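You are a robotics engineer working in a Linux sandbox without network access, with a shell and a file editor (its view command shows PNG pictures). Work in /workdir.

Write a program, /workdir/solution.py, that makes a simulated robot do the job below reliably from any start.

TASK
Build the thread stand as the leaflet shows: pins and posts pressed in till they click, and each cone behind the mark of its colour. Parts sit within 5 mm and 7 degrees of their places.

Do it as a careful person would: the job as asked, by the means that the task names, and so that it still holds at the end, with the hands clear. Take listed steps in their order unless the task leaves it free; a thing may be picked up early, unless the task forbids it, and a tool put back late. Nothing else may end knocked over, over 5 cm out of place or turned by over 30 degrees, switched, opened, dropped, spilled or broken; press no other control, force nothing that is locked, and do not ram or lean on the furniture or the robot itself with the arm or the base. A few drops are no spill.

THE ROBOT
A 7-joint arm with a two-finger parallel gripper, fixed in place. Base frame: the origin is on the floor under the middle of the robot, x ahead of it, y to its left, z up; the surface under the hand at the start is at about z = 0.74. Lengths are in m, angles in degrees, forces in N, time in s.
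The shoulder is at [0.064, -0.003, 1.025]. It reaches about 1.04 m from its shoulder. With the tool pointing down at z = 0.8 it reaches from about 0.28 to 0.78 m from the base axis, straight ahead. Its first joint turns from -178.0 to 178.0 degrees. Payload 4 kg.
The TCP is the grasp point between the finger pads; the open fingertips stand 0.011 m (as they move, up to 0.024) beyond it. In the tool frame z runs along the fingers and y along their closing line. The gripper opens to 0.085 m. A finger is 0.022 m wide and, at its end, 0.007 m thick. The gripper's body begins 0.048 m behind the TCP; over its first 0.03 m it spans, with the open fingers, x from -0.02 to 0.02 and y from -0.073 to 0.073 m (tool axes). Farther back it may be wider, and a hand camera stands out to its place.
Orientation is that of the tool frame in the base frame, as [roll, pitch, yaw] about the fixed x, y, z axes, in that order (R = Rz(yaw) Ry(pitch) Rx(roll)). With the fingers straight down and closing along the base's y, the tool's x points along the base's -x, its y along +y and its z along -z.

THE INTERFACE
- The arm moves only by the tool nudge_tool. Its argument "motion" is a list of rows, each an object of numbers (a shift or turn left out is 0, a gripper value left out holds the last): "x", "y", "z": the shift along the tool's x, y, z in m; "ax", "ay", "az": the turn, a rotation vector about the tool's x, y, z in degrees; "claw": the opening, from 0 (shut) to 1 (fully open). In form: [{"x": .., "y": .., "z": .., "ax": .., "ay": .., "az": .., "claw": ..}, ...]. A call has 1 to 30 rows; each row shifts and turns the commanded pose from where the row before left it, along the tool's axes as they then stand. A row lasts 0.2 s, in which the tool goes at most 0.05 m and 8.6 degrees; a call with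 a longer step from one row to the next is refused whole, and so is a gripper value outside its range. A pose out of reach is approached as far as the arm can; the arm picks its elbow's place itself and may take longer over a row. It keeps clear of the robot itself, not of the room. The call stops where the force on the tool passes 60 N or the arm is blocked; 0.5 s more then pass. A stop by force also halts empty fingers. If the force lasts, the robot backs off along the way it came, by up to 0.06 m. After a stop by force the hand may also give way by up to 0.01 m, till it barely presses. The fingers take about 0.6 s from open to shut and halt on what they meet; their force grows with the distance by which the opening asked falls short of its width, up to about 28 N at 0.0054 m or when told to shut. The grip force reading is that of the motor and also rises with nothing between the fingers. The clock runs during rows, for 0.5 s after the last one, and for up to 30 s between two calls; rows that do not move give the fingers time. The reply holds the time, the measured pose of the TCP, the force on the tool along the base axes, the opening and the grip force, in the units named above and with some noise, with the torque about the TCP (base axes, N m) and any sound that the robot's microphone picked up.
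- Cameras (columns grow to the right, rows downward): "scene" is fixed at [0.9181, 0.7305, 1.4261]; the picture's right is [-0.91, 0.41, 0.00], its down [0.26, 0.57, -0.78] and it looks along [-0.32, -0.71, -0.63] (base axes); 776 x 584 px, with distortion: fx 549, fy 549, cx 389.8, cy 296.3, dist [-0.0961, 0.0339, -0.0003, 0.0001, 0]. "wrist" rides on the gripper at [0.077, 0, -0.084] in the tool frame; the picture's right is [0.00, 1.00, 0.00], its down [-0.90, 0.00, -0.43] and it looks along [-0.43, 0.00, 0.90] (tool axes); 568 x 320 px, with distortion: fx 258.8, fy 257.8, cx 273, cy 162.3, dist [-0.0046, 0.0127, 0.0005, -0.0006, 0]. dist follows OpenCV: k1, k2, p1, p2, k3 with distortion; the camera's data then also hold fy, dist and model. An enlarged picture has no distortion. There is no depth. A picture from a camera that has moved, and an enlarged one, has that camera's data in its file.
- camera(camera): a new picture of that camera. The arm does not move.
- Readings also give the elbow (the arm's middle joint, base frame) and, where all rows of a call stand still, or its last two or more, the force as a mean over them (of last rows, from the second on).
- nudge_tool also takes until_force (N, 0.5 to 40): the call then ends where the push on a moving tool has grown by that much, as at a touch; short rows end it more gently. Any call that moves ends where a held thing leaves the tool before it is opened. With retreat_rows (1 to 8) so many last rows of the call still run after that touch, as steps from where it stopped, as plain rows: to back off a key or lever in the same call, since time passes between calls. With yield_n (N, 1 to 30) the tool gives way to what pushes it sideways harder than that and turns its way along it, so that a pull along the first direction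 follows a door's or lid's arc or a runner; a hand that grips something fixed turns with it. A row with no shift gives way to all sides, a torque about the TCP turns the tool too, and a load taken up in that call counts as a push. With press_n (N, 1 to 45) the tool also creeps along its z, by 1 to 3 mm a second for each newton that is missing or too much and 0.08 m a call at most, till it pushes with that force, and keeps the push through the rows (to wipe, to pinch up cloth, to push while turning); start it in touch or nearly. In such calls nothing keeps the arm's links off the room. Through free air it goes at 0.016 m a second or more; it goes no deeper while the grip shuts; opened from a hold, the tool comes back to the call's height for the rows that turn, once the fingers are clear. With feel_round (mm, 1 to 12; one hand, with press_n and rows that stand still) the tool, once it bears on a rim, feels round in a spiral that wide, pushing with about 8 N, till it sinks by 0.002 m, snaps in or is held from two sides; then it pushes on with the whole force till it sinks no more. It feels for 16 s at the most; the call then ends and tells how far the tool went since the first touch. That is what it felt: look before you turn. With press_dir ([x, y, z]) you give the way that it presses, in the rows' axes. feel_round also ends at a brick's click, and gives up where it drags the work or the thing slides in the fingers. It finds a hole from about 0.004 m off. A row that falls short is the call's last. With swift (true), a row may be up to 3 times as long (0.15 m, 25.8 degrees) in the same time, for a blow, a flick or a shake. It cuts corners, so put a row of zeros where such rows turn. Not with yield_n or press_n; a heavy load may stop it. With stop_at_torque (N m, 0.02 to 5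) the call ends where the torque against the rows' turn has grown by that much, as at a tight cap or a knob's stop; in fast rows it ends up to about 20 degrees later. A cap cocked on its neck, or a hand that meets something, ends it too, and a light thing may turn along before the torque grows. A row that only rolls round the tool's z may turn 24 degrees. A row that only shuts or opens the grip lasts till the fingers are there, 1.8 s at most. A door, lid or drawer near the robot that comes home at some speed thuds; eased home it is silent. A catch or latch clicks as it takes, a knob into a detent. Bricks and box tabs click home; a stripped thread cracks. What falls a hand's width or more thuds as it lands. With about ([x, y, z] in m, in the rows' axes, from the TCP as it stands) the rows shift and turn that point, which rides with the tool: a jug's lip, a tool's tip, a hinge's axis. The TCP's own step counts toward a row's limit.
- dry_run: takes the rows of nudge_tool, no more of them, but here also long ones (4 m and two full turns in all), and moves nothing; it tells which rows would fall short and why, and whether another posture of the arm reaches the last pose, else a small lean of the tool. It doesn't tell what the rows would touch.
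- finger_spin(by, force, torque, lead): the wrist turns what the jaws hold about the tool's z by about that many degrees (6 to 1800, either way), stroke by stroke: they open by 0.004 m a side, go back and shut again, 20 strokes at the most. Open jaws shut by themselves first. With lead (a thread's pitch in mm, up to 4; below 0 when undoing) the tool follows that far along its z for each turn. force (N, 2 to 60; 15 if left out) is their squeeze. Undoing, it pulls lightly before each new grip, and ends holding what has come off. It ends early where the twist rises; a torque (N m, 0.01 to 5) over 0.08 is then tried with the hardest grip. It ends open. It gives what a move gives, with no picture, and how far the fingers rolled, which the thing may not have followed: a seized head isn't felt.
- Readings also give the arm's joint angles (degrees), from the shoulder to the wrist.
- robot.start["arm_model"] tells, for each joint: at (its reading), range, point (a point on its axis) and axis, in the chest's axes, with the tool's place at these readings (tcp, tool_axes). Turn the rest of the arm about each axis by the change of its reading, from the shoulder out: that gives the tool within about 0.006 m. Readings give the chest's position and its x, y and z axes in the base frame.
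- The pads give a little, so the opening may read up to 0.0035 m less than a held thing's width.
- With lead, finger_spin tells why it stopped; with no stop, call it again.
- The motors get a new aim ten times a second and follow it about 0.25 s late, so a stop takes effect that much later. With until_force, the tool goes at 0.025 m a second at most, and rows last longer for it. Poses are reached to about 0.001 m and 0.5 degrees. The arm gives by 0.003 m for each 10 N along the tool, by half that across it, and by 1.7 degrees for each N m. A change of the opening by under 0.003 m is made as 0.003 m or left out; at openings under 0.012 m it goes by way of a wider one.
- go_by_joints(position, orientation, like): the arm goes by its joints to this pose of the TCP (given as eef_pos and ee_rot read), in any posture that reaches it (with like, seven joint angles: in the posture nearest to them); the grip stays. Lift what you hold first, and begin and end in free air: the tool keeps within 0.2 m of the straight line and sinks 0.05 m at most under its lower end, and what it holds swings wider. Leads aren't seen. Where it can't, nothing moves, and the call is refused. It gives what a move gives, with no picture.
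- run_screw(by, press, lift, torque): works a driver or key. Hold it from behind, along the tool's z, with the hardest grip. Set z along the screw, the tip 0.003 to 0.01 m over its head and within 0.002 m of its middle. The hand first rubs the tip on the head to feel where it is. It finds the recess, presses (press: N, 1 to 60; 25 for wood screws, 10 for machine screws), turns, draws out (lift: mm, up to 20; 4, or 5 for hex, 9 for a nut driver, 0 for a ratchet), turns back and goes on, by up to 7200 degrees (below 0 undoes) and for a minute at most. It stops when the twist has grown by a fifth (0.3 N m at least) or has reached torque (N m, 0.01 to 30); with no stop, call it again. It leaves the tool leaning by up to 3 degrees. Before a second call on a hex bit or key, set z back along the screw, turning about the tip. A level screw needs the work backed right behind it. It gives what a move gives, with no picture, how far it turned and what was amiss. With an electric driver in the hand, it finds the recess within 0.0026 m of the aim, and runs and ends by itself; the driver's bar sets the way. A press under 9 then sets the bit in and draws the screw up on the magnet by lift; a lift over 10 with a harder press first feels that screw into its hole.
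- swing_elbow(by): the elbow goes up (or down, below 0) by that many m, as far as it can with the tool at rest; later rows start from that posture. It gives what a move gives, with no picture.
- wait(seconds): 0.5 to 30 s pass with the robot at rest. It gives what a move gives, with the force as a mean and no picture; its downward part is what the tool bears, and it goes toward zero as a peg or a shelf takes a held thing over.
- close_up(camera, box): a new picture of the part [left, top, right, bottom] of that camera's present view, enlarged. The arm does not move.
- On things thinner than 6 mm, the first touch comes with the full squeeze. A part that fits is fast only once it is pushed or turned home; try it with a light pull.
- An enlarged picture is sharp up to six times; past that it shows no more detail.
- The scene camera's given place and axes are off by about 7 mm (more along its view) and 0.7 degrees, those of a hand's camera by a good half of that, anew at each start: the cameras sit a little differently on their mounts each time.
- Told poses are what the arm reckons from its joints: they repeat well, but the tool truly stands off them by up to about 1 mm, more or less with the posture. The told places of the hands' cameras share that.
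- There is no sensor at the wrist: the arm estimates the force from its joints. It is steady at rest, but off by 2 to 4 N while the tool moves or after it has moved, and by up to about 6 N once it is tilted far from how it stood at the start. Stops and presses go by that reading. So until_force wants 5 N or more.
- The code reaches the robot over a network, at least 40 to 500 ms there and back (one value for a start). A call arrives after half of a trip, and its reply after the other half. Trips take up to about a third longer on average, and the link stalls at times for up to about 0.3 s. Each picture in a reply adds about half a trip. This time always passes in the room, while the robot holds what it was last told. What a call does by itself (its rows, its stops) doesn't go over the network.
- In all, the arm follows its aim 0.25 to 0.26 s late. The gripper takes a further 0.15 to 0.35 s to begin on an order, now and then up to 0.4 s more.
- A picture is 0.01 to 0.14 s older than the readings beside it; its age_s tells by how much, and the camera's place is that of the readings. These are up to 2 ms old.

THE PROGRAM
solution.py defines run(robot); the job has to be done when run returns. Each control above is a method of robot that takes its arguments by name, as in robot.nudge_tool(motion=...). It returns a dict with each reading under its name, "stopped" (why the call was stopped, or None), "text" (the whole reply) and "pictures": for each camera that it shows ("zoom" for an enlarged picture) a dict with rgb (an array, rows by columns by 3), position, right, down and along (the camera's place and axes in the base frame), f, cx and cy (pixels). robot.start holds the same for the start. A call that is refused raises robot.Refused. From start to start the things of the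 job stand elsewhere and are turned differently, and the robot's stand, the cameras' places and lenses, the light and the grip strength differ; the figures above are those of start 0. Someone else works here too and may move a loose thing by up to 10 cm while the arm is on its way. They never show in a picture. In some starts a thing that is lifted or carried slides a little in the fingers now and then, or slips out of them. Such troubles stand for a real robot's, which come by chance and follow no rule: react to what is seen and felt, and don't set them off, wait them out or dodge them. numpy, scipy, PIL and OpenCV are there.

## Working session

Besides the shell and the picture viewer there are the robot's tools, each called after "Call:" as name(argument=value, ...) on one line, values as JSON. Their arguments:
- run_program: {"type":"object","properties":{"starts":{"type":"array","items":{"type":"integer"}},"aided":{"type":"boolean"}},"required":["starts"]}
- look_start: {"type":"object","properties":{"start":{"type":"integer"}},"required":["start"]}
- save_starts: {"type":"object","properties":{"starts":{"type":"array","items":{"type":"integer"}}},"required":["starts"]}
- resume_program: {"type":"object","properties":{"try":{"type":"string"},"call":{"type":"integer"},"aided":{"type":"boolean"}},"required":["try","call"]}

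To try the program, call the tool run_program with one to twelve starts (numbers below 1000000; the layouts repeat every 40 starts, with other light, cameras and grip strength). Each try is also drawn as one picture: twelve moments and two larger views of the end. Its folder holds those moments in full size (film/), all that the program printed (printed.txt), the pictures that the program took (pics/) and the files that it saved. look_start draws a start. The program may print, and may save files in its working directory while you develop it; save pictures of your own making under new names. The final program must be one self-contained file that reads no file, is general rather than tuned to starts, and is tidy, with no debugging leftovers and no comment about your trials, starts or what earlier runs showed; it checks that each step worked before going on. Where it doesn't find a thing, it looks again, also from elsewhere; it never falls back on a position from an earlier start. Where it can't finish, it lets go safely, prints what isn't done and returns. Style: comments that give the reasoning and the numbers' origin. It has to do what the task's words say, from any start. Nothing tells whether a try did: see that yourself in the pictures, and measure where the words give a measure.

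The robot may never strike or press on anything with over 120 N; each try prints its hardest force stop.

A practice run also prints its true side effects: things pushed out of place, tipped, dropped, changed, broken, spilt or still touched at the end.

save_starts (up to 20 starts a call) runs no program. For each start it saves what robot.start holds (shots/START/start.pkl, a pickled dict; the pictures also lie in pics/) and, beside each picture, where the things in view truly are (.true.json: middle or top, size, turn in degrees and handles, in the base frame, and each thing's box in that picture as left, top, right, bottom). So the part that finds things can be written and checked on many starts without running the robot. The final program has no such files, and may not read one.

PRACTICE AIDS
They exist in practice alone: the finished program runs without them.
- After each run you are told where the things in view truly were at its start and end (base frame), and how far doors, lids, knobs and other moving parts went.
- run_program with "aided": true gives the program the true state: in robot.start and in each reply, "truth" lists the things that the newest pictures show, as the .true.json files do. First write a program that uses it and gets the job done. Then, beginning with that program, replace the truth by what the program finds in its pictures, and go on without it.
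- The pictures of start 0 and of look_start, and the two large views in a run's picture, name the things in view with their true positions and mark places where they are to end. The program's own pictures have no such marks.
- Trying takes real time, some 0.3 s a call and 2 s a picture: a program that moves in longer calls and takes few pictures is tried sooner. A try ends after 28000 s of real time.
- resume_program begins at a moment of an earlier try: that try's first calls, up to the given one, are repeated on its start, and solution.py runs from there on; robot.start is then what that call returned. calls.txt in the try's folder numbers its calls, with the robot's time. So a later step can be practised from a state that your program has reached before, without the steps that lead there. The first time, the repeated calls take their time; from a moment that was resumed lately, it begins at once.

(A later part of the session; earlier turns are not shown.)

View /workdir/my/m0.png

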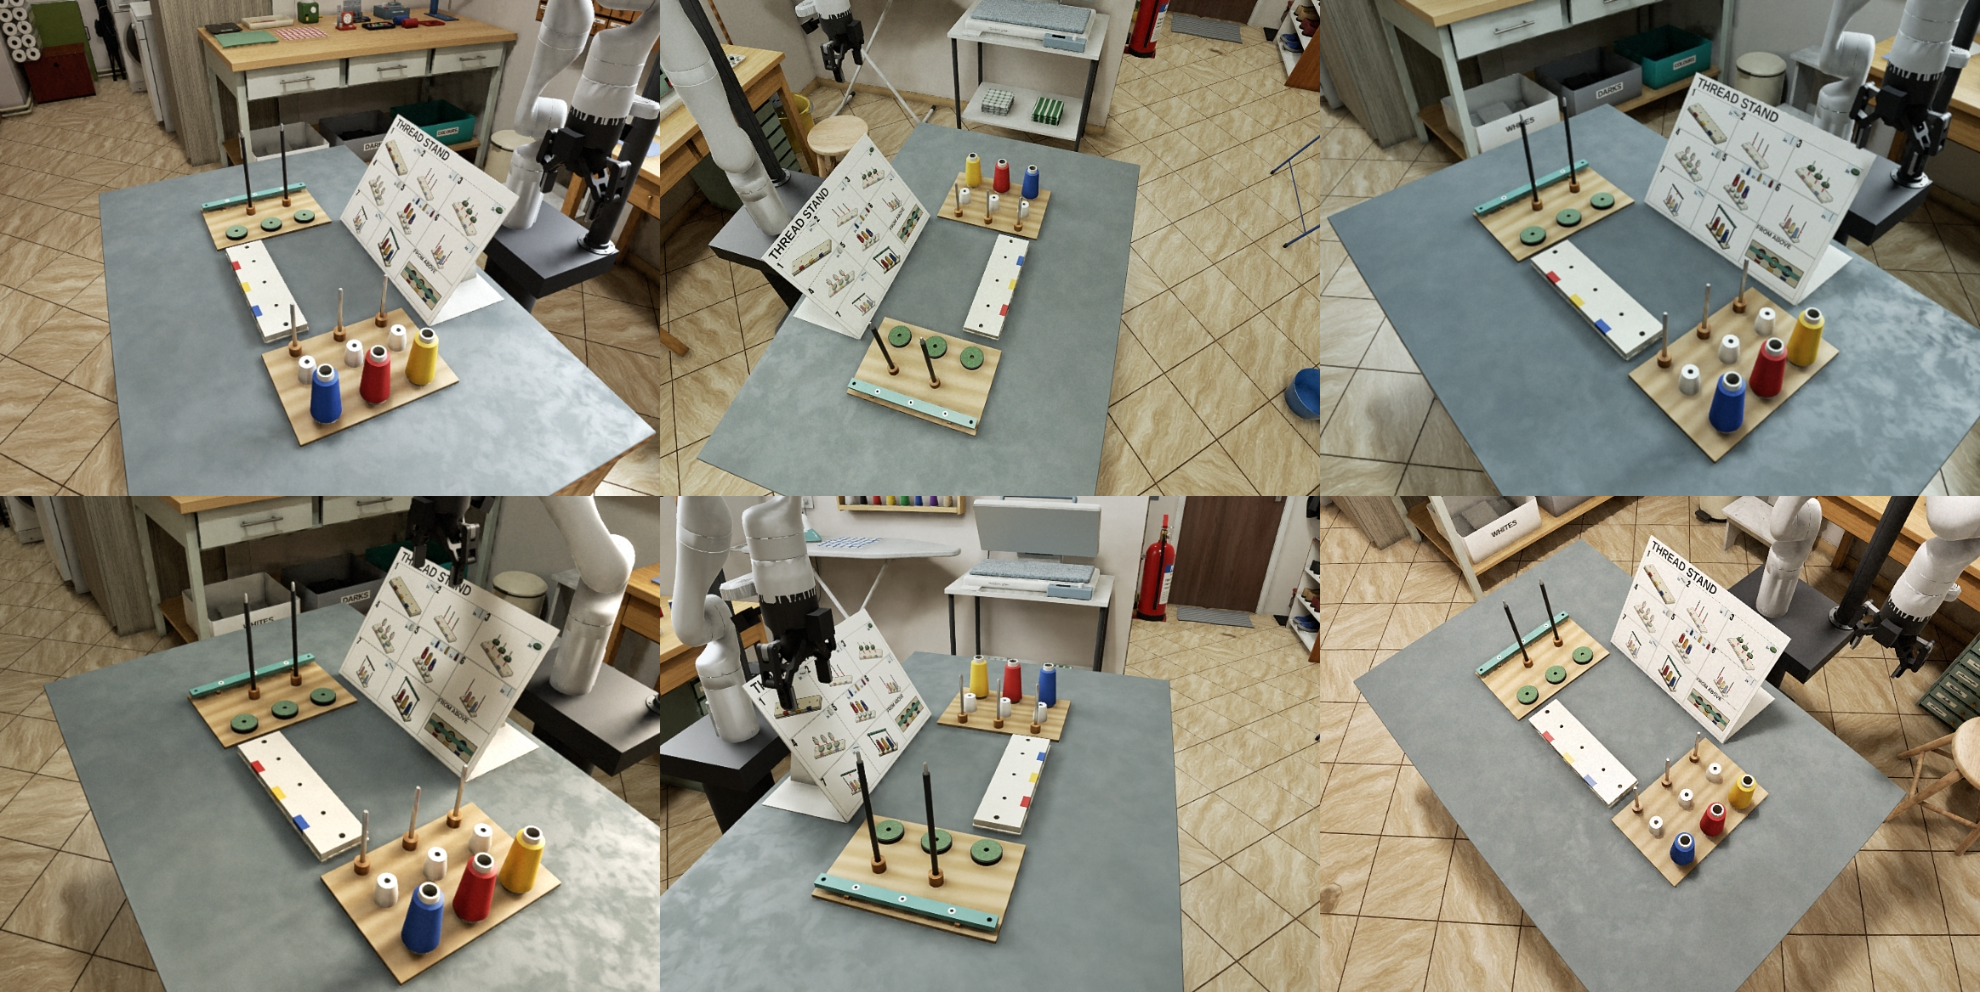

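View /workdir/my/m12.png

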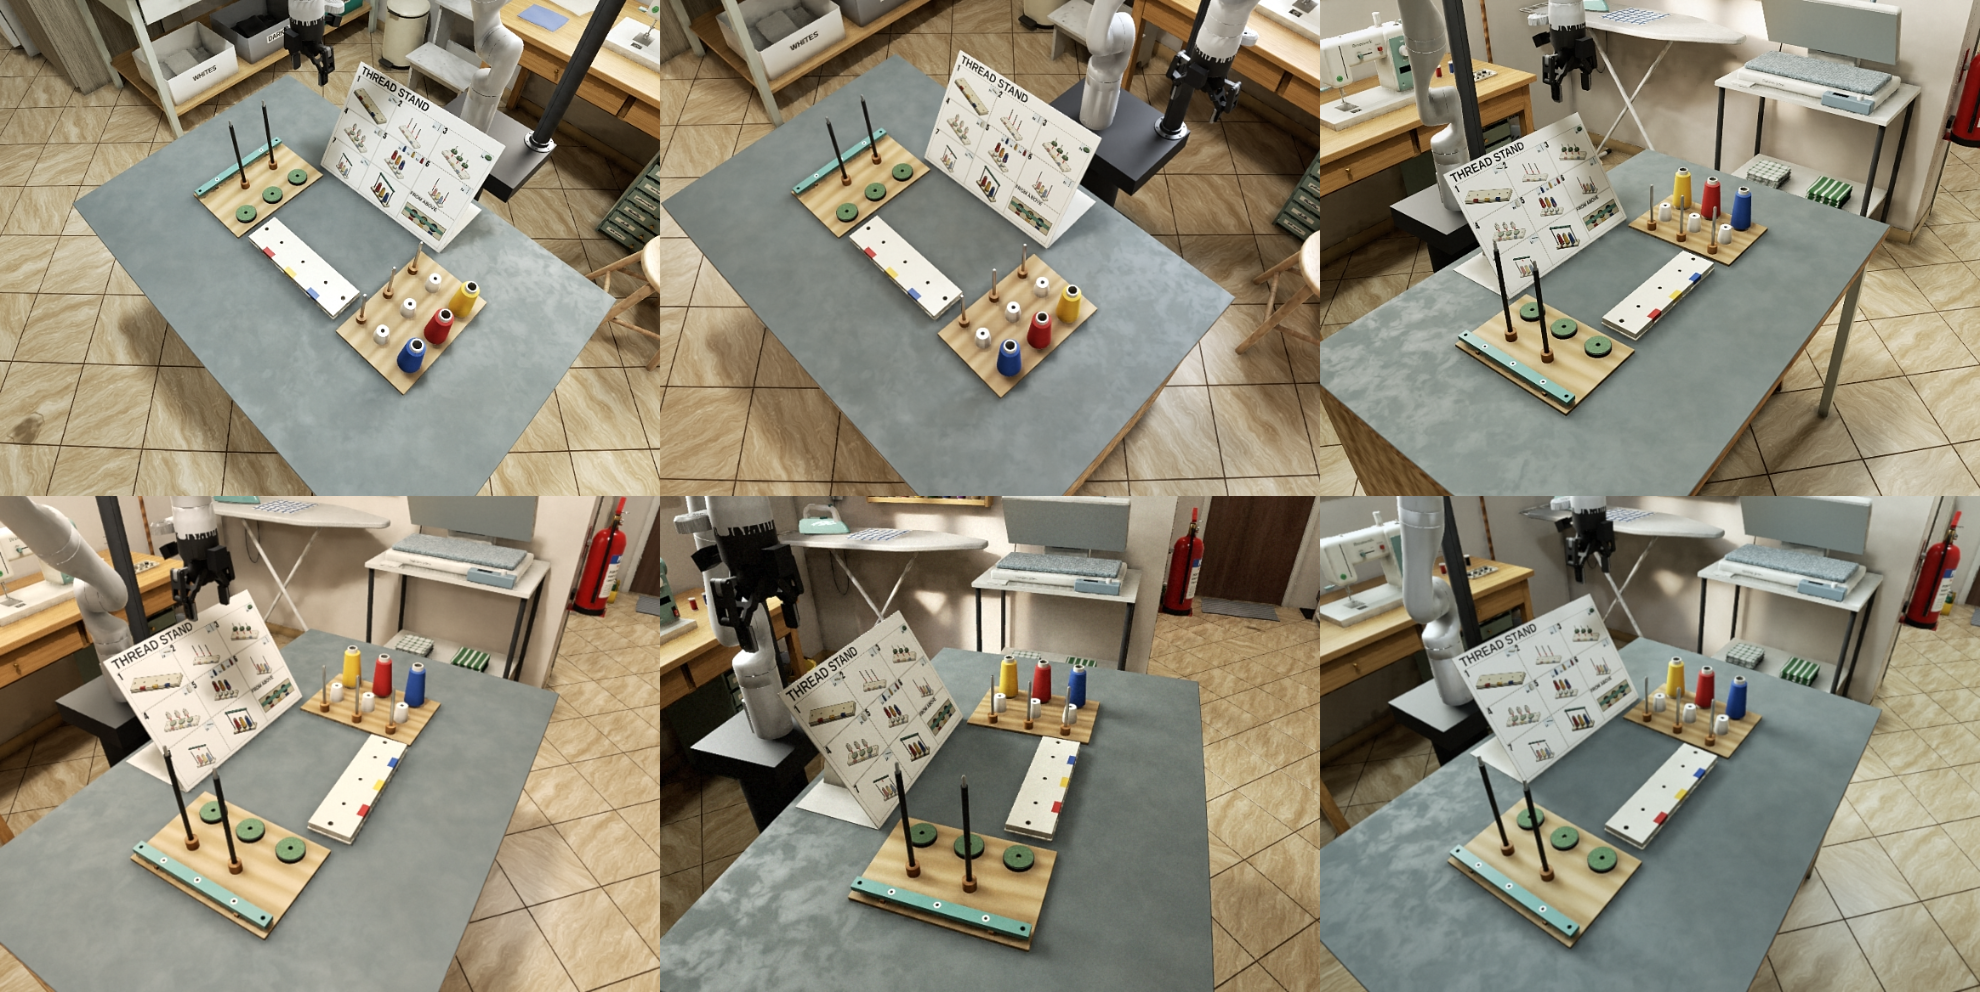

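```bash
cd /workdir; python -c "
import json,pickle
for s in range(40):
    d=json.load(open(f'shots/{s}/pics/000_scene.true.json'))
    st=pickle.load(open(f'shots/{s}/start.pkl','rb'))
    T={}
    for t in d['things']: T.setdefault(t['name'],[]).append(t)
    f=lambda n:(T[n][0]['centre'][:2],T[n][0]['yaw']) if n in T else None
    print(s,len(d['things']),'B',f('thread stand base'),'R',f('red overlocker cone'),'Y',f('yellow overlocker cone')[0][0],'G',f('thread guide'),st['eef_pos'],st['pictures']['scene']['position'].round(2))
"
cat > solution.py <<'EOF'
import numpy as np, cv2, pickle
def run(robot):
    p = robot.start['pictures']['scene']
    def proj(X):
        d = np.array(X)-p['position']
        z = d@p['along']
        return p['cx']+p['f']*(d@p['right'])/z, p['cy']+p['f']*(d@p['down'])/z
    # leaflet
    pts = np.array([proj(X) for X in [(0.5,-0.17,0.74),(0.5,0.17,0.74),(0.38,-0.17,1.0),(0.38,0.17,1.0)]])
    l,t = pts.min(0); r,b = pts.max(0)
    print(l,t,r,b)
    robot.close_up(camera='scene', box=[int(l),int(t),int(r),int(b)])
    w=(r-l)/2; h=(b-t)/2
    for i in range(2):
        for j in range(2):
            robot.close_up(camera='scene', box=[int(l+i*w*0.9),int(t+j*h*0.9),int(l+i*w*0.9+w*1.1),int(t+j*h*0.9+h*1.1)])
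    for X in [(0.75,-0.01,0.75),(0.66,0.25,0.79),(0.66,-0.3,0.8)]:
        u,v = proj(X)
        robot.close_up(camera='scene', box=[int(max(0,u-110)),int(max(0,v-90)),int(min(775,u+110)),int(min(583,v+90))])
EOF
```

```text
0 16 B ([0.75, -0.01], 90.0) R ([0.66, 0.327], 90.0) Y 0.57 G ([0.66, -0.365], 180.0) [0.3293, 0.321, 1.0487] [0.92 0.73 1.43]
1 16 B ([0.75, -0.01], 90.0) R ([0.66, 0.327], 90.0) Y 0.57 G ([0.66, -0.365], 180.0) [0.2746, 0.258, 1.1219] [ 0.9  -0.57  1.65]
2 16 B ([0.75, -0.01], 90.0) R ([0.66, 0.327], 90.0) Y 0.57 G ([0.66, -0.365], 180.0) [0.3686, 0.2743, 1.0378] [1.11 0.58 1.48]
3 16 B ([0.75, -0.01], 90.0) R ([0.66, 0.327], 90.0) Y 0.57 G ([0.66, -0.365], 180.0) [0.4568, -0.0526, 1.0666] [1.09 0.62 1.44]
4 16 B ([0.75, -0.01], 90.0) R ([0.66, 0.327], 90.0) Y 0.57 G ([0.66, -0.365], 180.0) [0.4842, -0.2466, 1.0344] [ 0.91 -0.79  1.36]
5 16 B ([0.75, -0.01], 90.0) R ([0.66, 0.327], 90.0) Y 0.57 G ([0.66, -0.365], 180.0) [0.2883, 0.3586, 1.042] [0.95 0.46 1.71]
6 16 B ([0.761, -0.007], 88.0) R ([0.66, 0.327], 90.0) Y 0.57 G ([0.66, -0.365], 180.0) [0.4577, 0.0441, 1.0284] [ 1.2  -0.82  1.76]
7 16 B ([0.75, -0.01], 90.0) R ([0.656, 0.332], 92.0) Y 0.566 G ([0.66, -0.365], 180.0) [0.331, 0.3192, 1.0901] [0.9  0.76 1.42]
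8 16 B ([0.772, -0.009], 88.0) R ([0.66, 0.327], 90.0) Y 0.57 G ([0.66, -0.365], 180.0) [0.4659, 0.0213, 1.0774] [1.02 0.69 1.42]
9 16 B ([0.75, -0.01], 90.0) R ([0.66, 0.327], 90.0) Y 0.57 G ([0.66, -0.365], 180.0) [0.4215, -0.1839, 1.1045] [ 1.21 -0.58  1.41]
10 16 B ([0.75, -0.01], 90.0) R ([0.66, 0.327], 90.0) Y 0.57 G ([0.66, -0.365], 180.0) [0.5028, -0.2054, 1.0291] [1.07 0.71 1.36]
11 16 B ([0.772, -0.008], 94.0) R ([0.66, 0.327], 90.0) Y 0.57 G ([0.66, -0.365], 180.0) [0.2694, 0.3729, 1.0895] [ 1.17 -0.65  1.47]
12 16 B ([0.75, -0.01], 90.0) R ([0.66, 0.327], 90.0) Y 0.57 G ([0.66, -0.365], 180.0) [0.4756, -0.2617, 1.021] [1.07 0.41 1.65]
13 16 B ([0.75, -0.01], 90.0) R ([0.669, 0.337], 88.0) Y 0.579 G ([0.66, -0.365], 180.0) [0.211, 0.3115, 1.1079] [1.13 0.65 1.97]
14 16 B ([0.75, -0.01], 90.0) R ([0.666, 0.334], 90.0) Y 0.576 G ([0.66, -0.365], 180.0) [0.4553, 0.0653, 1.1231] [ 1.35 -0.88  1.59]
15 16 B ([0.777, -0.007], 94.0) R ([0.66, 0.327], 90.0) Y 0.57 G ([0.66, -0.365], 180.0) [0.4267, -0.0085, 1.0593] [ 1.09 -0.65  1.43]
16 16 B ([0.75, -0.01], 90.0) R ([0.66, 0.327], 90.0) Y 0.57 G ([0.66, -0.365], 180.0) [0.3826, -0.2552, 1.1307] [ 0.89 -0.77  1.39]
17 16 B ([0.75, -0.01], 90.0) R ([0.66, 0.327], 90.0) Y 0.57 G ([0.66, -0.365], 180.0) [0.3993, 0.2229, 1.0797] [ 1.12 -0.62  1.44]
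18 16 B ([0.75, -0.01], 90.0) R ([0.66, 0.327], 90.0) Y 0.57 G ([0.66, -0.365], 180.0) [0.457, -0.0539, 1.0433] [1.18 0.62 1.37]
19 16 B ([0.75, -0.01], 90.0) R ([0.66, 0.327], 90.0) Y 0.57 G ([0.66, -0.365], 180.0) [0.3182, 0.3325, 1.0907] [1.2  0.59 1.43]
20 16 B ([0.75, -0.01], 90.0) R ([0.668, 0.335], 88.0) Y 0.578 G ([0.66, -0.365], 180.0) [0.302, 0.3464, 1.0649] [ 1.15 -0.62  1.97]
21 16 B ([0.75, -0.01], 90.0) R ([0.66, 0.327], 90.0) Y 0.57 G ([0.66, -0.365], 180.0) [0.4222, -0.0572, 1.0807] [ 1.07 -0.59  1.51]
22 16 B ([0.75, -0.01], 90.0) R ([0.66, 0.327], 90.0) Y 0.57 G ([0.66, -0.365], 180.0) [0.4319, -0.1758, 1.0615] [ 1.13 -0.54  1.52]
23 16 B ([0.75, -0.01], 90.0) R ([0.66, 0.327], 90.0) Y 0.57 G ([0.66, -0.365], 180.0) [0.45, -0.305, 1.0298] [ 1.19 -0.58  1.44]
24 16 B ([0.75, -0.01], 90.0) R ([0.66, 0.327], 90.0) Y 0.57 G ([0.66, -0.365], 180.0) [0.2522, 0.3572, 1.071] [ 0.91 -0.63  1.63]
25 16 B ([0.75, -0.01], 90.0) R ([0.66, 0.327], 90.0) Y 0.57 G ([0.66, -0.365], 180.0) [0.2863, 0.3598, 1.0514] [1.01 0.5  1.67]
26 16 B ([0.75, -0.01], 90.0) R ([0.66, 0.327], 90.0) Y 0.57 G ([0.66, -0.365], 180.0) [0.48, 0.1563, 1.0333] [1.07 0.48 1.6 ]
27 16 B ([0.75, -0.01], 90.0) R ([0.66, 0.327], 90.0) Y 0.57 G ([0.66, -0.365], 180.0) [0.4278, -0.2468, 1.0584] [1.24 0.56 1.38]
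28 16 B ([0.75, -0.01], 90.0) R ([0.673, 0.335], 88.0) Y 0.583 G ([0.66, -0.365], 180.0) [0.4818, -0.1632, 1.0259] [1.11 0.61 1.5 ]
29 16 B ([0.75, -0.01], 90.0) R ([0.668, 0.334], 89.0) Y 0.578 G ([0.66, -0.365], 180.0) [0.3383, 0.3119, 1.0766] [1.18 0.63 1.38]
30 16 B ([0.75, -0.01], 90.0) R ([0.66, 0.327], 90.0) Y 0.57 G ([0.66, -0.365], 180.0) [0.3916, -0.2415, 1.1228] [1.13 0.51 1.53]
31 16 B ([0.75, -0.01], 90.0) R ([0.66, 0.327], 90.0) Y 0.57 G ([0.665, -0.368], 180.0) [0.4015, -0.2186, 1.0857] [0.93 0.6  1.56]
32 16 B ([0.75, -0.01], 90.0) R ([0.66, 0.327], 90.0) Y 0.57 G ([0.66, -0.365], 180.0) [0.3789, -0.213, 1.1279] [1.15 0.61 1.42]
33 16 B ([0.75, -0.01], 90.0) R ([0.66, 0.327], 90.0) Y 0.57 G ([0.66, -0.365], 180.0) [0.4481, -0.1044, 1.1253] [ 1.26 -0.54  1.43]
34 16 B ([0.75, -0.01], 90.0) R ([0.66, 0.327], 90.0) Y 0.57 G ([0.66, -0.365], 180.0) [0.386, 0.2534, 1.0979] [ 1.06 -0.47  1.62]
35 16 B ([0.75, -0.01], 90.0) R ([0.66, 0.327], 90.0) Y 0.57 G ([0.66, -0.365], 180.0) [0.4511, 0.0868, 1.0445] [ 1.07 -0.42  1.64]
36 16 B ([0.75, -0.01], 90.0) R ([0.66, 0.327], 90.0) Y 0.57 G ([0.66, -0.365], 180.0) [0.3231, 0.3272, 1.0851] [ 1.02 -0.47  1.67]
37 16 B ([0.75, -0.01], 90.0) R ([0.66, 0.327], 90.0) Y 0.57 G ([0.66, -0.365], 180.0) [0.2844, 0.3368, 1.0697] [ 1.34 -0.85  1.66]
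38 16 B ([0.75, -0.01], 90.0) R ([0.66, 0.327], 90.0) Y 0.57 G ([0.66, -0.365], 180.0) [0.2661, 0.3836, 1.093] [ 0.98 -0.54  1.68]
39 16 B ([0.75, -0.01], 90.0) R ([0.66, 0.327], 90.0) Y 0.57 G ([0.66, -0.365], 180.0) [0.4435, 0.3019, 1.0578] [ 1.18 -0.52  1.5 ]
```

Call:
run_program(starts=[2], aided=true)

```text
start 2: the program ran to its end; ended at 3 s after 8 calls; force stops 0; side effects: none; picture: runs/004_start2/film.png
truly, at the start (base frame, m): thread stand base middle [0.75, -0.01, 0.751], turned 90.0 degrees; felted saucer middle [0.75, -0.225, 0.753], turned 90.0 degrees; cone holder middle [0.75, 0.247, 0.768], turned 90.0 degrees; red overlocker cone middle [0.66, 0.327, 0.803], turned 90.0 degrees; felted saucer middle [0.66, -0.225, 0.753], turned 90.0 degrees; cone holder middle [0.66, 0.247, 0.768], turned 90.0 degrees; yellow overlocker cone middle [0.57, 0.327, 0.803], turned 90.0 degrees; felted saucer middle [0.57, -0.225, 0.753], turned 90.0 degrees; cone holder middle [0.57, 0.247, 0.768], turned 90.0 degrees; blue overlocker cone middle [0.75, 0.327, 0.803], turned 90.0 degrees; thread guide middle [0.66, -0.365, 0.761], turned 180.0 degrees; spool pin middle [0.75, 0.187, 0.81], turned 90.0 degrees; spool pin middle [0.66, 0.187, 0.81], turned 90.0 degrees; spool pin middle [0.57, 0.187, 0.81], turned 90.0 degrees; tall post middle [0.69, -0.305, 0.864], turned 90.0 degrees; tall post middle [0.59, -0.305, 0.864], turned 90.0 degrees
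truly, at the end (base frame, m): thread stand base middle [0.75, -0.01, 0.751], turned 90.0 degrees; felted saucer middle [0.75, -0.225, 0.753], turned 90.0 degrees; cone holder middle [0.75, 0.247, 0.768], turned 90.0 degrees; red overlocker cone middle [0.66, 0.327, 0.803], turned 90.0 degrees; felted saucer middle [0.66, -0.225, 0.753], turned 90.0 degrees; cone holder middle [0.66, 0.247, 0.768], turned 90.0 degrees; yellow overlocker cone middle [0.57, 0.327, 0.803], turned 90.0 degrees; felted saucer middle [0.57, -0.225, 0.753], turned 90.0 degrees; cone holder middle [0.57, 0.247, 0.768], turned 90.0 degrees; blue overlocker cone middle [0.75, 0.327, 0.803], turned 90.0 degrees; thread guide middle [0.66, -0.365, 0.761], turned 180.0 degrees; spool pin middle [0.75, 0.187, 0.81], turned 90.0 degrees; spool pin middle [0.66, 0.187, 0.81], turned 90.0 degrees; spool pin middle [0.57, 0.187, 0.81], turned 90.0 degrees; tall post middle [0.69, -0.305, 0.864], turned 90.0 degrees; tall post middle [0.59, -0.305, 0.864], turned 90.0 degrees
376.4852989894086 87.45492368809994 591.772827592446 334.5282486077679
```

```bash
cd /workdir; ls -R runs/004_start2; cat runs/004_start2/calls.txt; python -c "
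import cv2,glob
for f in sorted(glob.glob('runs/004_start2/pics/*.png')): print(f,cv2.imread(f).shape)"; cat runs/004_start2/pics/001*.json
```

```text
runs/004_start2:
calls.txt
film
film.png
pics
printed.txt
solution.py

runs/004_start2/film:
00_0s.png
01_0s.png
02_0s.png
03_0s.png
04_0s.png
05_0s.png
06_3s.png
07_3s.png
08_3s.png
09_3s.png
10_3s.png
11_3s.png

runs/004_start2/pics:
000_scene.json
000_scene.png
000_wrist.json
000_wrist.png
001_zoom.json
001_zoom.png
002_zoom.json
002_zoom.png
003_zoom.json
003_zoom.png
004_zoom.json
004_zoom.png
005_zoom.json
005_zoom.png
006_zoom.json
006_zoom.png
007_zoom.json
007_zoom.png
008_zoom.json
008_zoom.png
1 0.1 s close_up
2 0.5 s close_up
3 0.8 s close_up
4 1.1 s close_up
5 1.4 s close_up
6 1.7 s close_up
7 2.0 s close_up
8 2.3 s close_up
runs/004_start2/pics/000_scene.png (584, 776, 3)
runs/004_start2/pics/000_wrist.png (320, 568, 3)
runs/004_start2/pics/001_zoom.png (584, 776, 3)
runs/004_start2/pics/002_zoom.png (584, 776, 3)
runs/004_start2/pics/003_zoom.png (584, 776, 3)
runs/004_start2/pics/004_zoom.png (584, 776, 3)
runs/004_start2/pics/005_zoom.png (584, 776, 3)
runs/004_start2/pics/006_zoom.png (584, 776, 3)
runs/004_start2/pics/007_zoom.png (584, 776, 3)
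runs/004_start2/pics/008_zoom.png (584, 776, 3)
{"position": [1.1096, 0.5846, 1.4839], "right": [-0.7612, 0.6485, 0.0], "down": [0.4413, 0.5179, -0.7328], "along": [-0.4753, -0.5578, -0.6804], "f": 1485.5, "cx": 166.0, "cy": 495.2, "age_s": 0.096}
```

View /workdir/runs/004_start2/film.png

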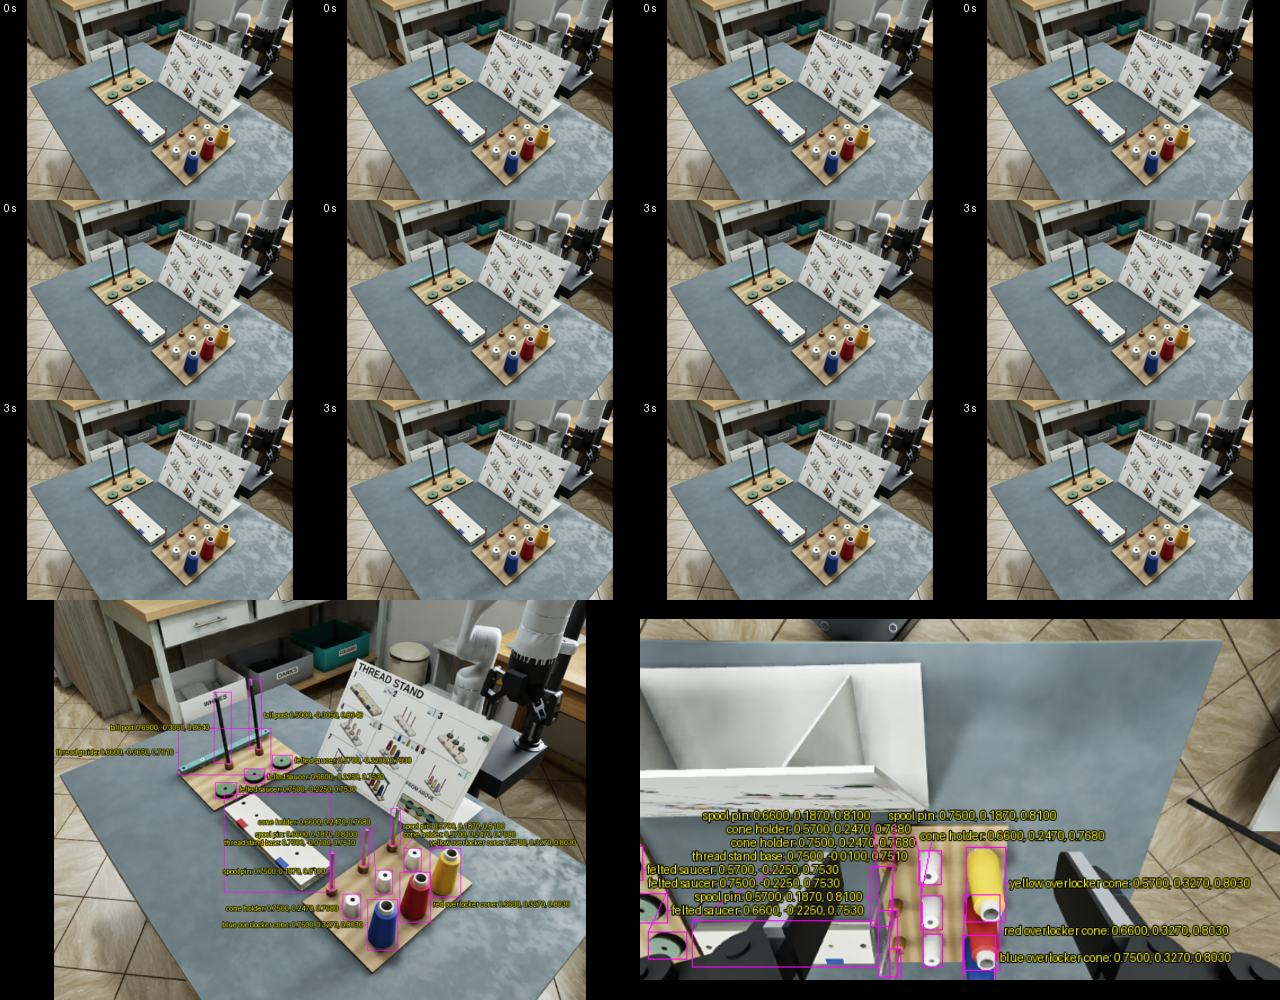

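```bash
cd /workdir; python -c "
import cv2,numpy as np
r='runs/004_start2/pics/'
I=[cv2.imread(r+f'00{i}_zoom.png') for i in range(1,9)]
cv2.imwrite('my/leaf.png',np.vstack([np.hstack([I[1],I[3]]),np.hstack([I[2],I[4]])]))
cv2.imwrite('my/parts.png',np.vstack([np.hstack([I[0],I[5]]),np.hstack([I[6],I[7]])]))
"
```

```text
(no output)
```

View /workdir/my/leaf.png

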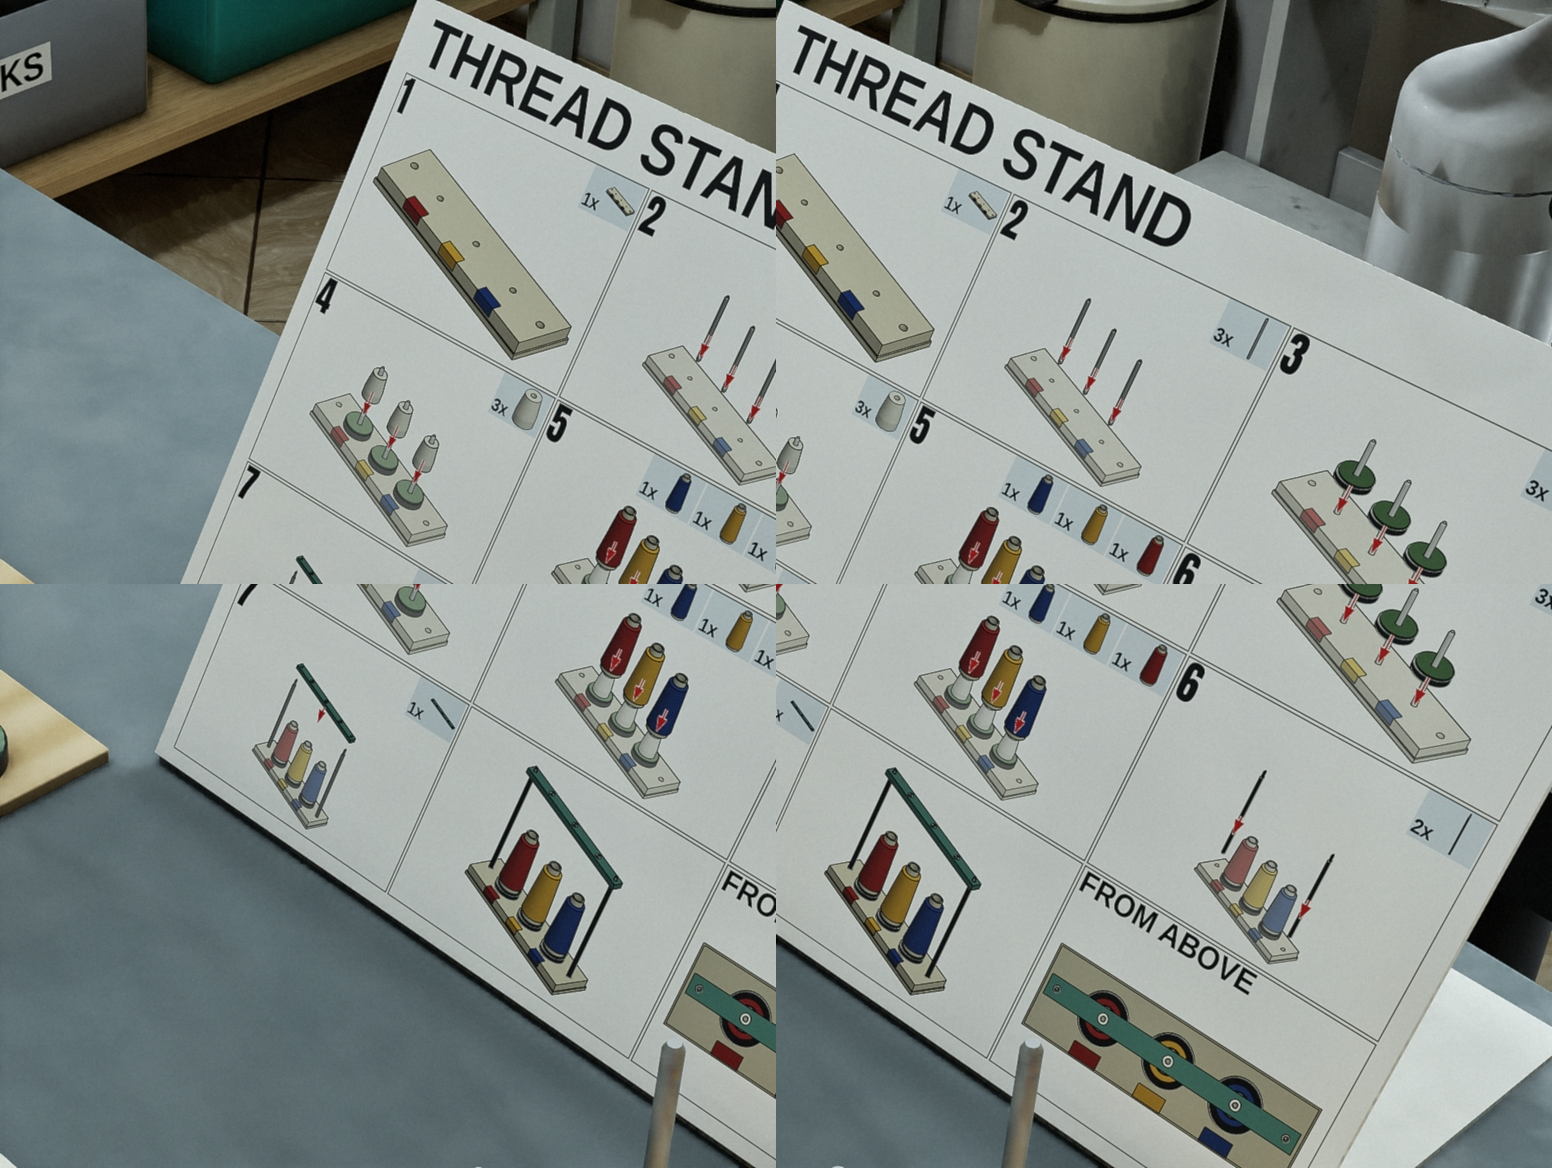

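View /workdir/my/parts.png

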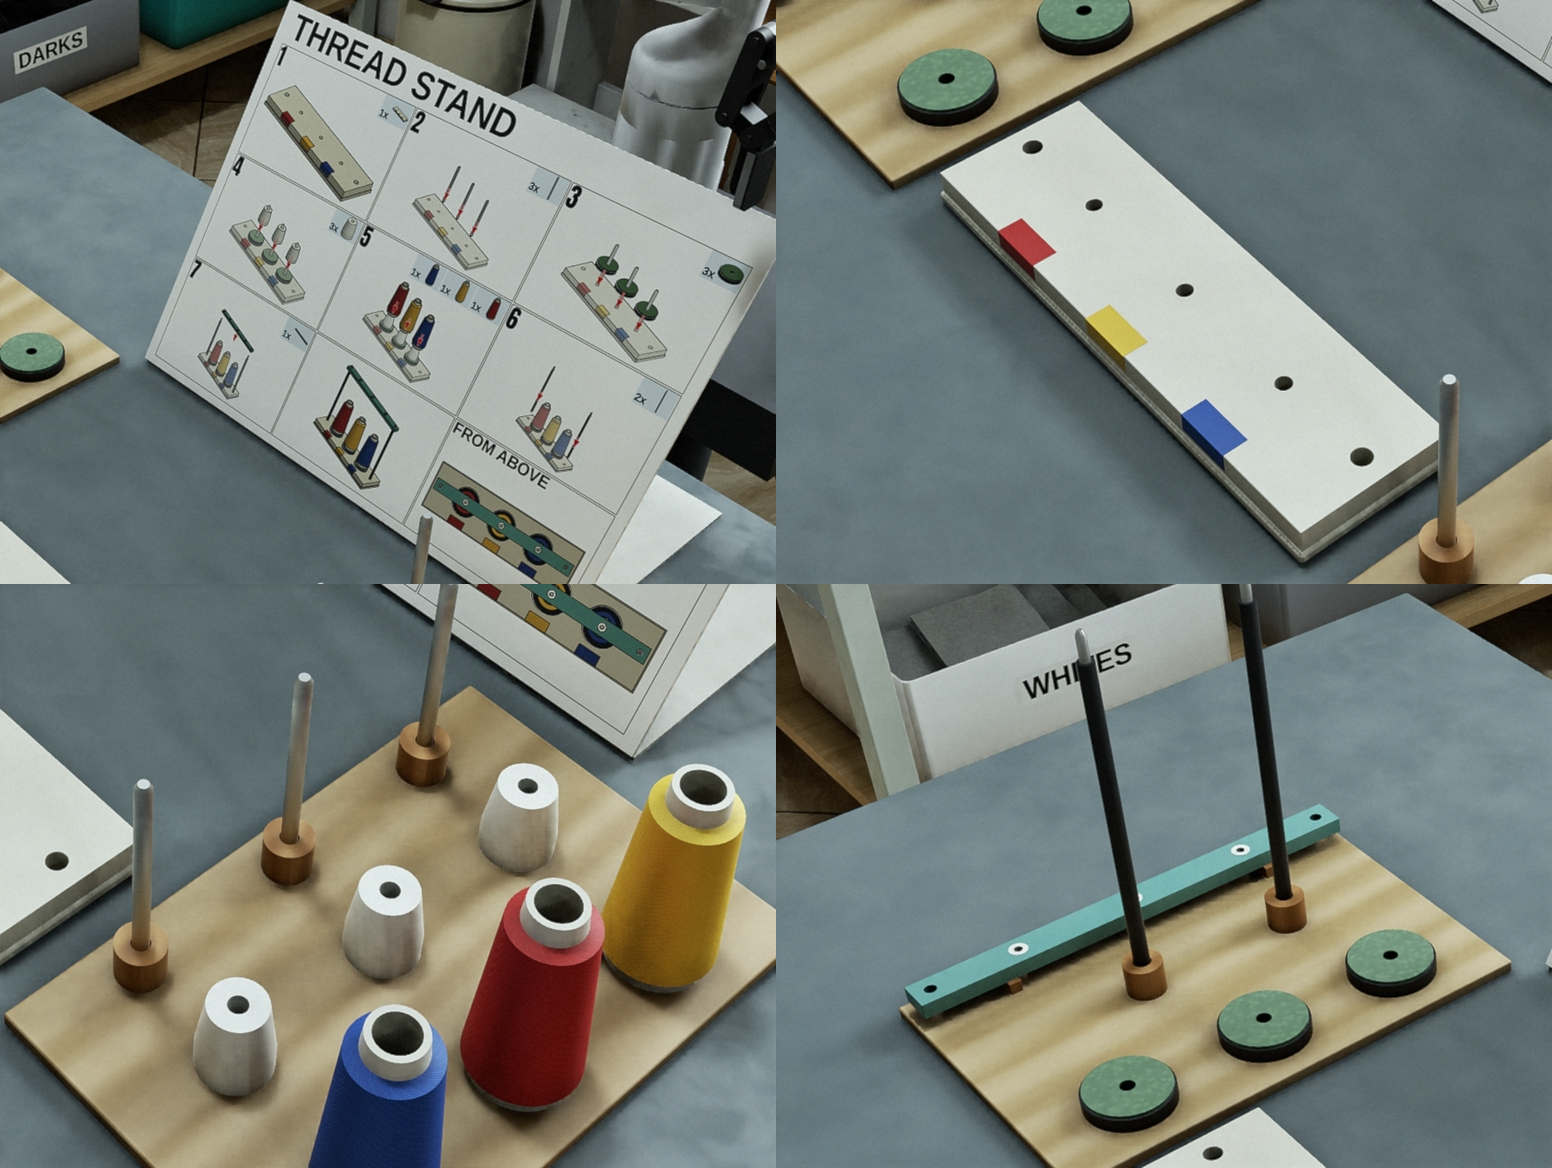

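```bash
cd /workdir; cat > my/chk.py <<'EOF'
import pickle,numpy as np,json
from scipy.spatial.transform import Rotation as Ro
np.set_printoptions(precision=4,suppress=True,linewidth=160)
for s in list(range(8))+[20,33]:
    st=pickle.load(open(f'shots/{s}/start.pkl','rb'))
    R=Ro.from_euler('xyz',st['ee_rot'],degrees=True).as_matrix();p=np.array(st['eef_pos'])
    w=st['pictures']['wrist']
    print(s,R.T@(w['position']-p),R.T@w['right'],R.T@w['along'],w['f'],w['fy'],w['cx'],w['cy'],w['dist'],st['joint angles'])
# leaflet corners from start 2 zoom 1
c=json.load(open('runs/004_start2/pics/001_zoom.json'))
def ray(c,u,v): return np.array(c['along'])+(u-c['cx'])/c['f']*np.array(c['right'])+(v-c['cy'])/c['f']*np.array(c['down'])
def hit(c,u,v,ax,val):
    d=ray(c,u,v);o=np.array(c['position']);return o+d*(val-o[ax])/d[ax]
a=hit(c,146,358,2,0.742);print(a,hit(c,290,1,1,a[1]),hit(c,722,513,2,0.741))
c=json.load(open('runs/004_start2/pics/007_zoom.json'))
print(hit(c,634,756-584,2,0.742))
print('board',[hit(c,u,v-584,2,0.748) for u,v in [(6,1015),(472,687)]])
c=json.load(open('runs/004_start2/pics/008_zoom.json'))
print('board2',[hit(c,u-776,v-584,2,0.748) for u,v in [(901,1010),(1510,962)]])
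print('guide',[hit(c,u-776,v-584,2,0.766) for u,v in [(931,989),(1018,949),(1240,850),(1315,818)]])
c=json.load(open('runs/004_start2/pics/006_zoom.json'))
print('holes',[hit(c,u-776,v,2,0.762) for u,v in [(1032,147),(1094,205),(1184,290),(1283,383),(1361,457)]])
EOF
python my/chk.py
```

```text
0 [ 0.0762  0.0006 -0.0854] [0.0003 1.     0.0006] [-0.4299 -0.0004  0.9029] 258.8 257.8 273.0 162.3 [-0.0046  0.0127  0.0005 -0.0006  0.    ] [50.0, 15.6, 0.2, 87.7, -0.1, 76.8, 130.3]
1 [ 0.0763  0.0006 -0.0858] [ 0.0003  1.     -0.0019] [-0.4297  0.0018  0.903 ] 258.8 257.8 273.0 162.3 [-0.0046  0.0127  0.0005 -0.0006  0.    ] [49.4, 2.8, -0.7, 89.7, 0.0, 87.3, 130.0]
2 [ 0.0759  0.0006 -0.0857] [-0.0012  1.      0.0001] [-0.4303 -0.0006  0.9026] 258.8 257.8 273.0 162.3 [-0.0046  0.0127  0.0005 -0.0006  0.    ] [33.6, 15.7, -10.4, 89.9, 2.9, 74.7, 135.6]
3 [ 0.0763  0.0004 -0.0855] [0.0009 1.     0.0004] [-0.4307 -0.      0.9025] 258.8 257.8 273.0 162.3 [-0.0046  0.0127  0.0005 -0.0006  0.    ] [119.1, -42.5, 81.2, 90.0, 42.2, 95.8, 144.3]
4 [ 0.0762  0.0007 -0.0856] [ 0.0009  1.     -0.0008] [-0.4288  0.0011  0.9034] 258.8 257.8 273.0 162.3 [-0.0046  0.0127  0.0005 -0.0006  0.    ] [-9.2, 27.6, 34.9, 76.4, -15.6, 80.8, -136.5]
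5 [ 0.0765  0.0003 -0.0855] [ 0.0016  1.     -0.0016] [-0.4289  0.0021  0.9033] 258.8 257.8 273.0 162.3 [-0.0046  0.0127  0.0005 -0.0006  0.    ] [55.7, 16.6, -2.2, 87.5, 0.6, 75.9, 122.1]
6 [ 0.0761  0.0008 -0.0856] [ 0.0001  1.     -0.0001] [-0.4283  0.      0.9037] 258.8 257.8 273.0 162.3 [-0.0046  0.0127  0.0005 -0.0006  0.    ] [-37.3, 25.6, -64.1, 92.4, 23.6, 77.0, 150.0]
7 [ 0.0761  0.0008 -0.0852] [-0.0002  1.      0.0015] [-0.429  -0.0014  0.9033] 258.8 257.8 273.0 162.3 [-0.0046  0.0127  0.0005 -0.0006  0.    ] [46.4, 14.8, -4.3, 81.2, 1.2, 84.1, 129.0]
20 [ 0.0759  0.0006 -0.0856] [-0.0006  1.      0.0004] [-0.4305 -0.0005  0.9025] 258.8 257.8 273.0 162.3 [-0.0046  0.0127  0.0005 -0.0006  0.    ] [54.3, 15.7, -0.7, 84.5, 0.2, 79.9, 124.8]
33 [ 0.0762  0.0008 -0.0856] [-0.0022  1.     -0.0012] [-0.4292  0.0001  0.9032] 258.8 257.8 273.0 162.3 [-0.0046  0.0127  0.0005 -0.0006  0.    ] [-1.4, 11.9, 17.9, 78.9, -3.6, 89.7, -161.1]
[ 0.4971 -0.1593  0.742 ] [ 0.355  -0.1593  1.0034] [0.2958 0.2517 0.741 ]
[0.4854 0.2562 0.742 ]
board [array([0.8115, 0.1781, 0.748 ]), array([0.5154, 0.1779, 0.748 ])]
board2 [array([ 0.8125, -0.3614,  0.748 ]), array([ 0.5174, -0.1693,  0.748 ])]
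guide [array([ 0.798 , -0.3447,  0.766 ]), array([ 0.7419, -0.346 ,  0.766 ]), array([ 0.5875, -0.3468,  0.766 ]), array([ 0.5319, -0.3458,  0.766 ])]
holes [array([ 0.7495, -0.1293,  0.762 ]), array([ 0.7493, -0.0729,  0.762 ]), array([0.7494, 0.0036, 0.762 ]), array([0.7492, 0.0805, 0.762 ]), array([0.7494, 0.1369, 0.762 ])]
```

```bash
cd /workdir; cat > my/lib0.py <<'EOF'
import numpy as np, cv2, pickle, time
from scipy.spatial.transform import Rotation as Ro
np.set_printoptions(precision=4,suppress=True,linewidth=160)
def Rz(a): return Ro.from_euler('z',a,degrees=True).as_matrix()
def Ry(a): return Ro.from_euler('y',a,degrees=True).as_matrix()
def hand(yaw,tilt): return Rz(yaw)@Ry(-tilt)@np.diag([1.,-1,-1])
class A:
    def __init__(s,robot): s.r=robot; s.log=[]; s.take(robot.start)
    def take(s,o):
        s.o=o
        if 'eef_pos' in o:
            s.p=np.array(o['eef_pos']); s.R=Ro.from_euler('xyz',o['ee_rot'],degrees=True).as_matrix()
        return o
    def rows(s,p,R,step=0.04,ang=7,claw=None):
        rv=Ro.from_matrix(s.R.T@R).as_rotvec(degrees=True); d=np.array(p)-s.p
        n=max(1,int(np.ceil(max(np.linalg.norm(d)/step,np.linalg.norm(rv)/ang))))
        out=[];Rc=s.R
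        for i in range(n):
            t=Rc.T@d/n
            row=dict(zip(('x','y','z','ax','ay','az'),map(float,[*t,*(rv/n)])))
            if claw is not None: row['claw']=claw
            out.append(row); Rc=Rc@Ro.from_rotvec(rv/n,degrees=True).as_matrix()
        return out
    def go(s,p,R=None,step=0.04,claw=None,**k):
        R=s.R if R is None else R
        t=time.time()
        o=s.take(s.r.nudge_tool(motion=s.rows(p,R,step,claw=claw),**k))
        print('go',np.array(p),'err',(s.p-p)*1000,Ro.from_matrix(s.R@R.T).as_rotvec(degrees=True),o['stopped'],list(o.get('pictures',{})),'t',o['t'],'F',o['contact_force'],o['joint angles'],round(time.time()-t,2))
        return o
    def grip(s,c):
        o=s.take(s.r.nudge_tool(motion=[{'claw':c}])); print('grip',c,o['width'],o['gripper_force'],o['t']); return o
    def zoom(s,cam,X,half):
        p=s.cam(cam); d=np.array(X)-p['position']; z=d@p['along']
        u,v=p['cx']+p['f']*(d@p['right'])/z, p['cy']+p['f']*(d@p['down'])/z
        H,W=p['rgb'].shape[:2]; hw=half; hh=half*H/W
        u=np.clip(u,hw,W-hw);v=np.clip(v,hh,H-hh)
        return s.r.close_up(camera=cam,box=[int(u-hw),int(v-hh),int(u+hw),int(v+hh)])
    def cam(s,cam):
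        if cam=='scene': return s.r.start['pictures']['scene']
        if cam not in s.o.get('pictures',{}): s.take(s.r.camera(camera=cam))
        return s.o['pictures'][cam]
    def home(s):
        s.go([s.p[0],s.p[1],1.15])
        o=s.take(s.r.go_by_joints(position=[0.58,0,1.15],orientation=list(Ro.from_matrix(hand(0,25)).as_euler('xyz',degrees=True)),like=[0,15,0,80,0,60,0]))
        print(o['text'])
EOF
cat my/lib0.py > solution.py; cat >> solution.py <<'EOF'
def run(robot):
    a=A(robot)
    a.home()
    o=a.go([0.66,0,1.0],hand(0,25)); print(o['text']); print(o.keys())
    o=a.zoom('scene',[0.62,0,1.08],130); print(o['text'], o.keys())
    a.go([0.66,0,1.0],hand(-45,25))
    a.zoom('scene',[0.62,0,1.08],130)
    a.go([0.66,0,1.0],hand(45,25))
    a.zoom('scene',[0.62,0,1.08],130)
    a.grip(0.3)
    a.zoom('scene',[0.62,0,1.08],130)
    a.go([0.72,-0.01,0.9],hand(0,25),claw=1)
    a.go([0.72,-0.01,0.9],hand(0,25))
    a.zoom('wrist',[0.75,-0.01,0.762],50)
    a.go([0.66,0,1.02],hand(0,25))
    a.go([0.64,0.26,1.02],hand(20,25))
    a.go([0.64,-0.2,1.06],hand(-20,25))
    print(robot.dry_run(motion=a.rows([0.75,0,1.0],hand(0,0)))['text'])
EOF
```

```text
(no output)
```

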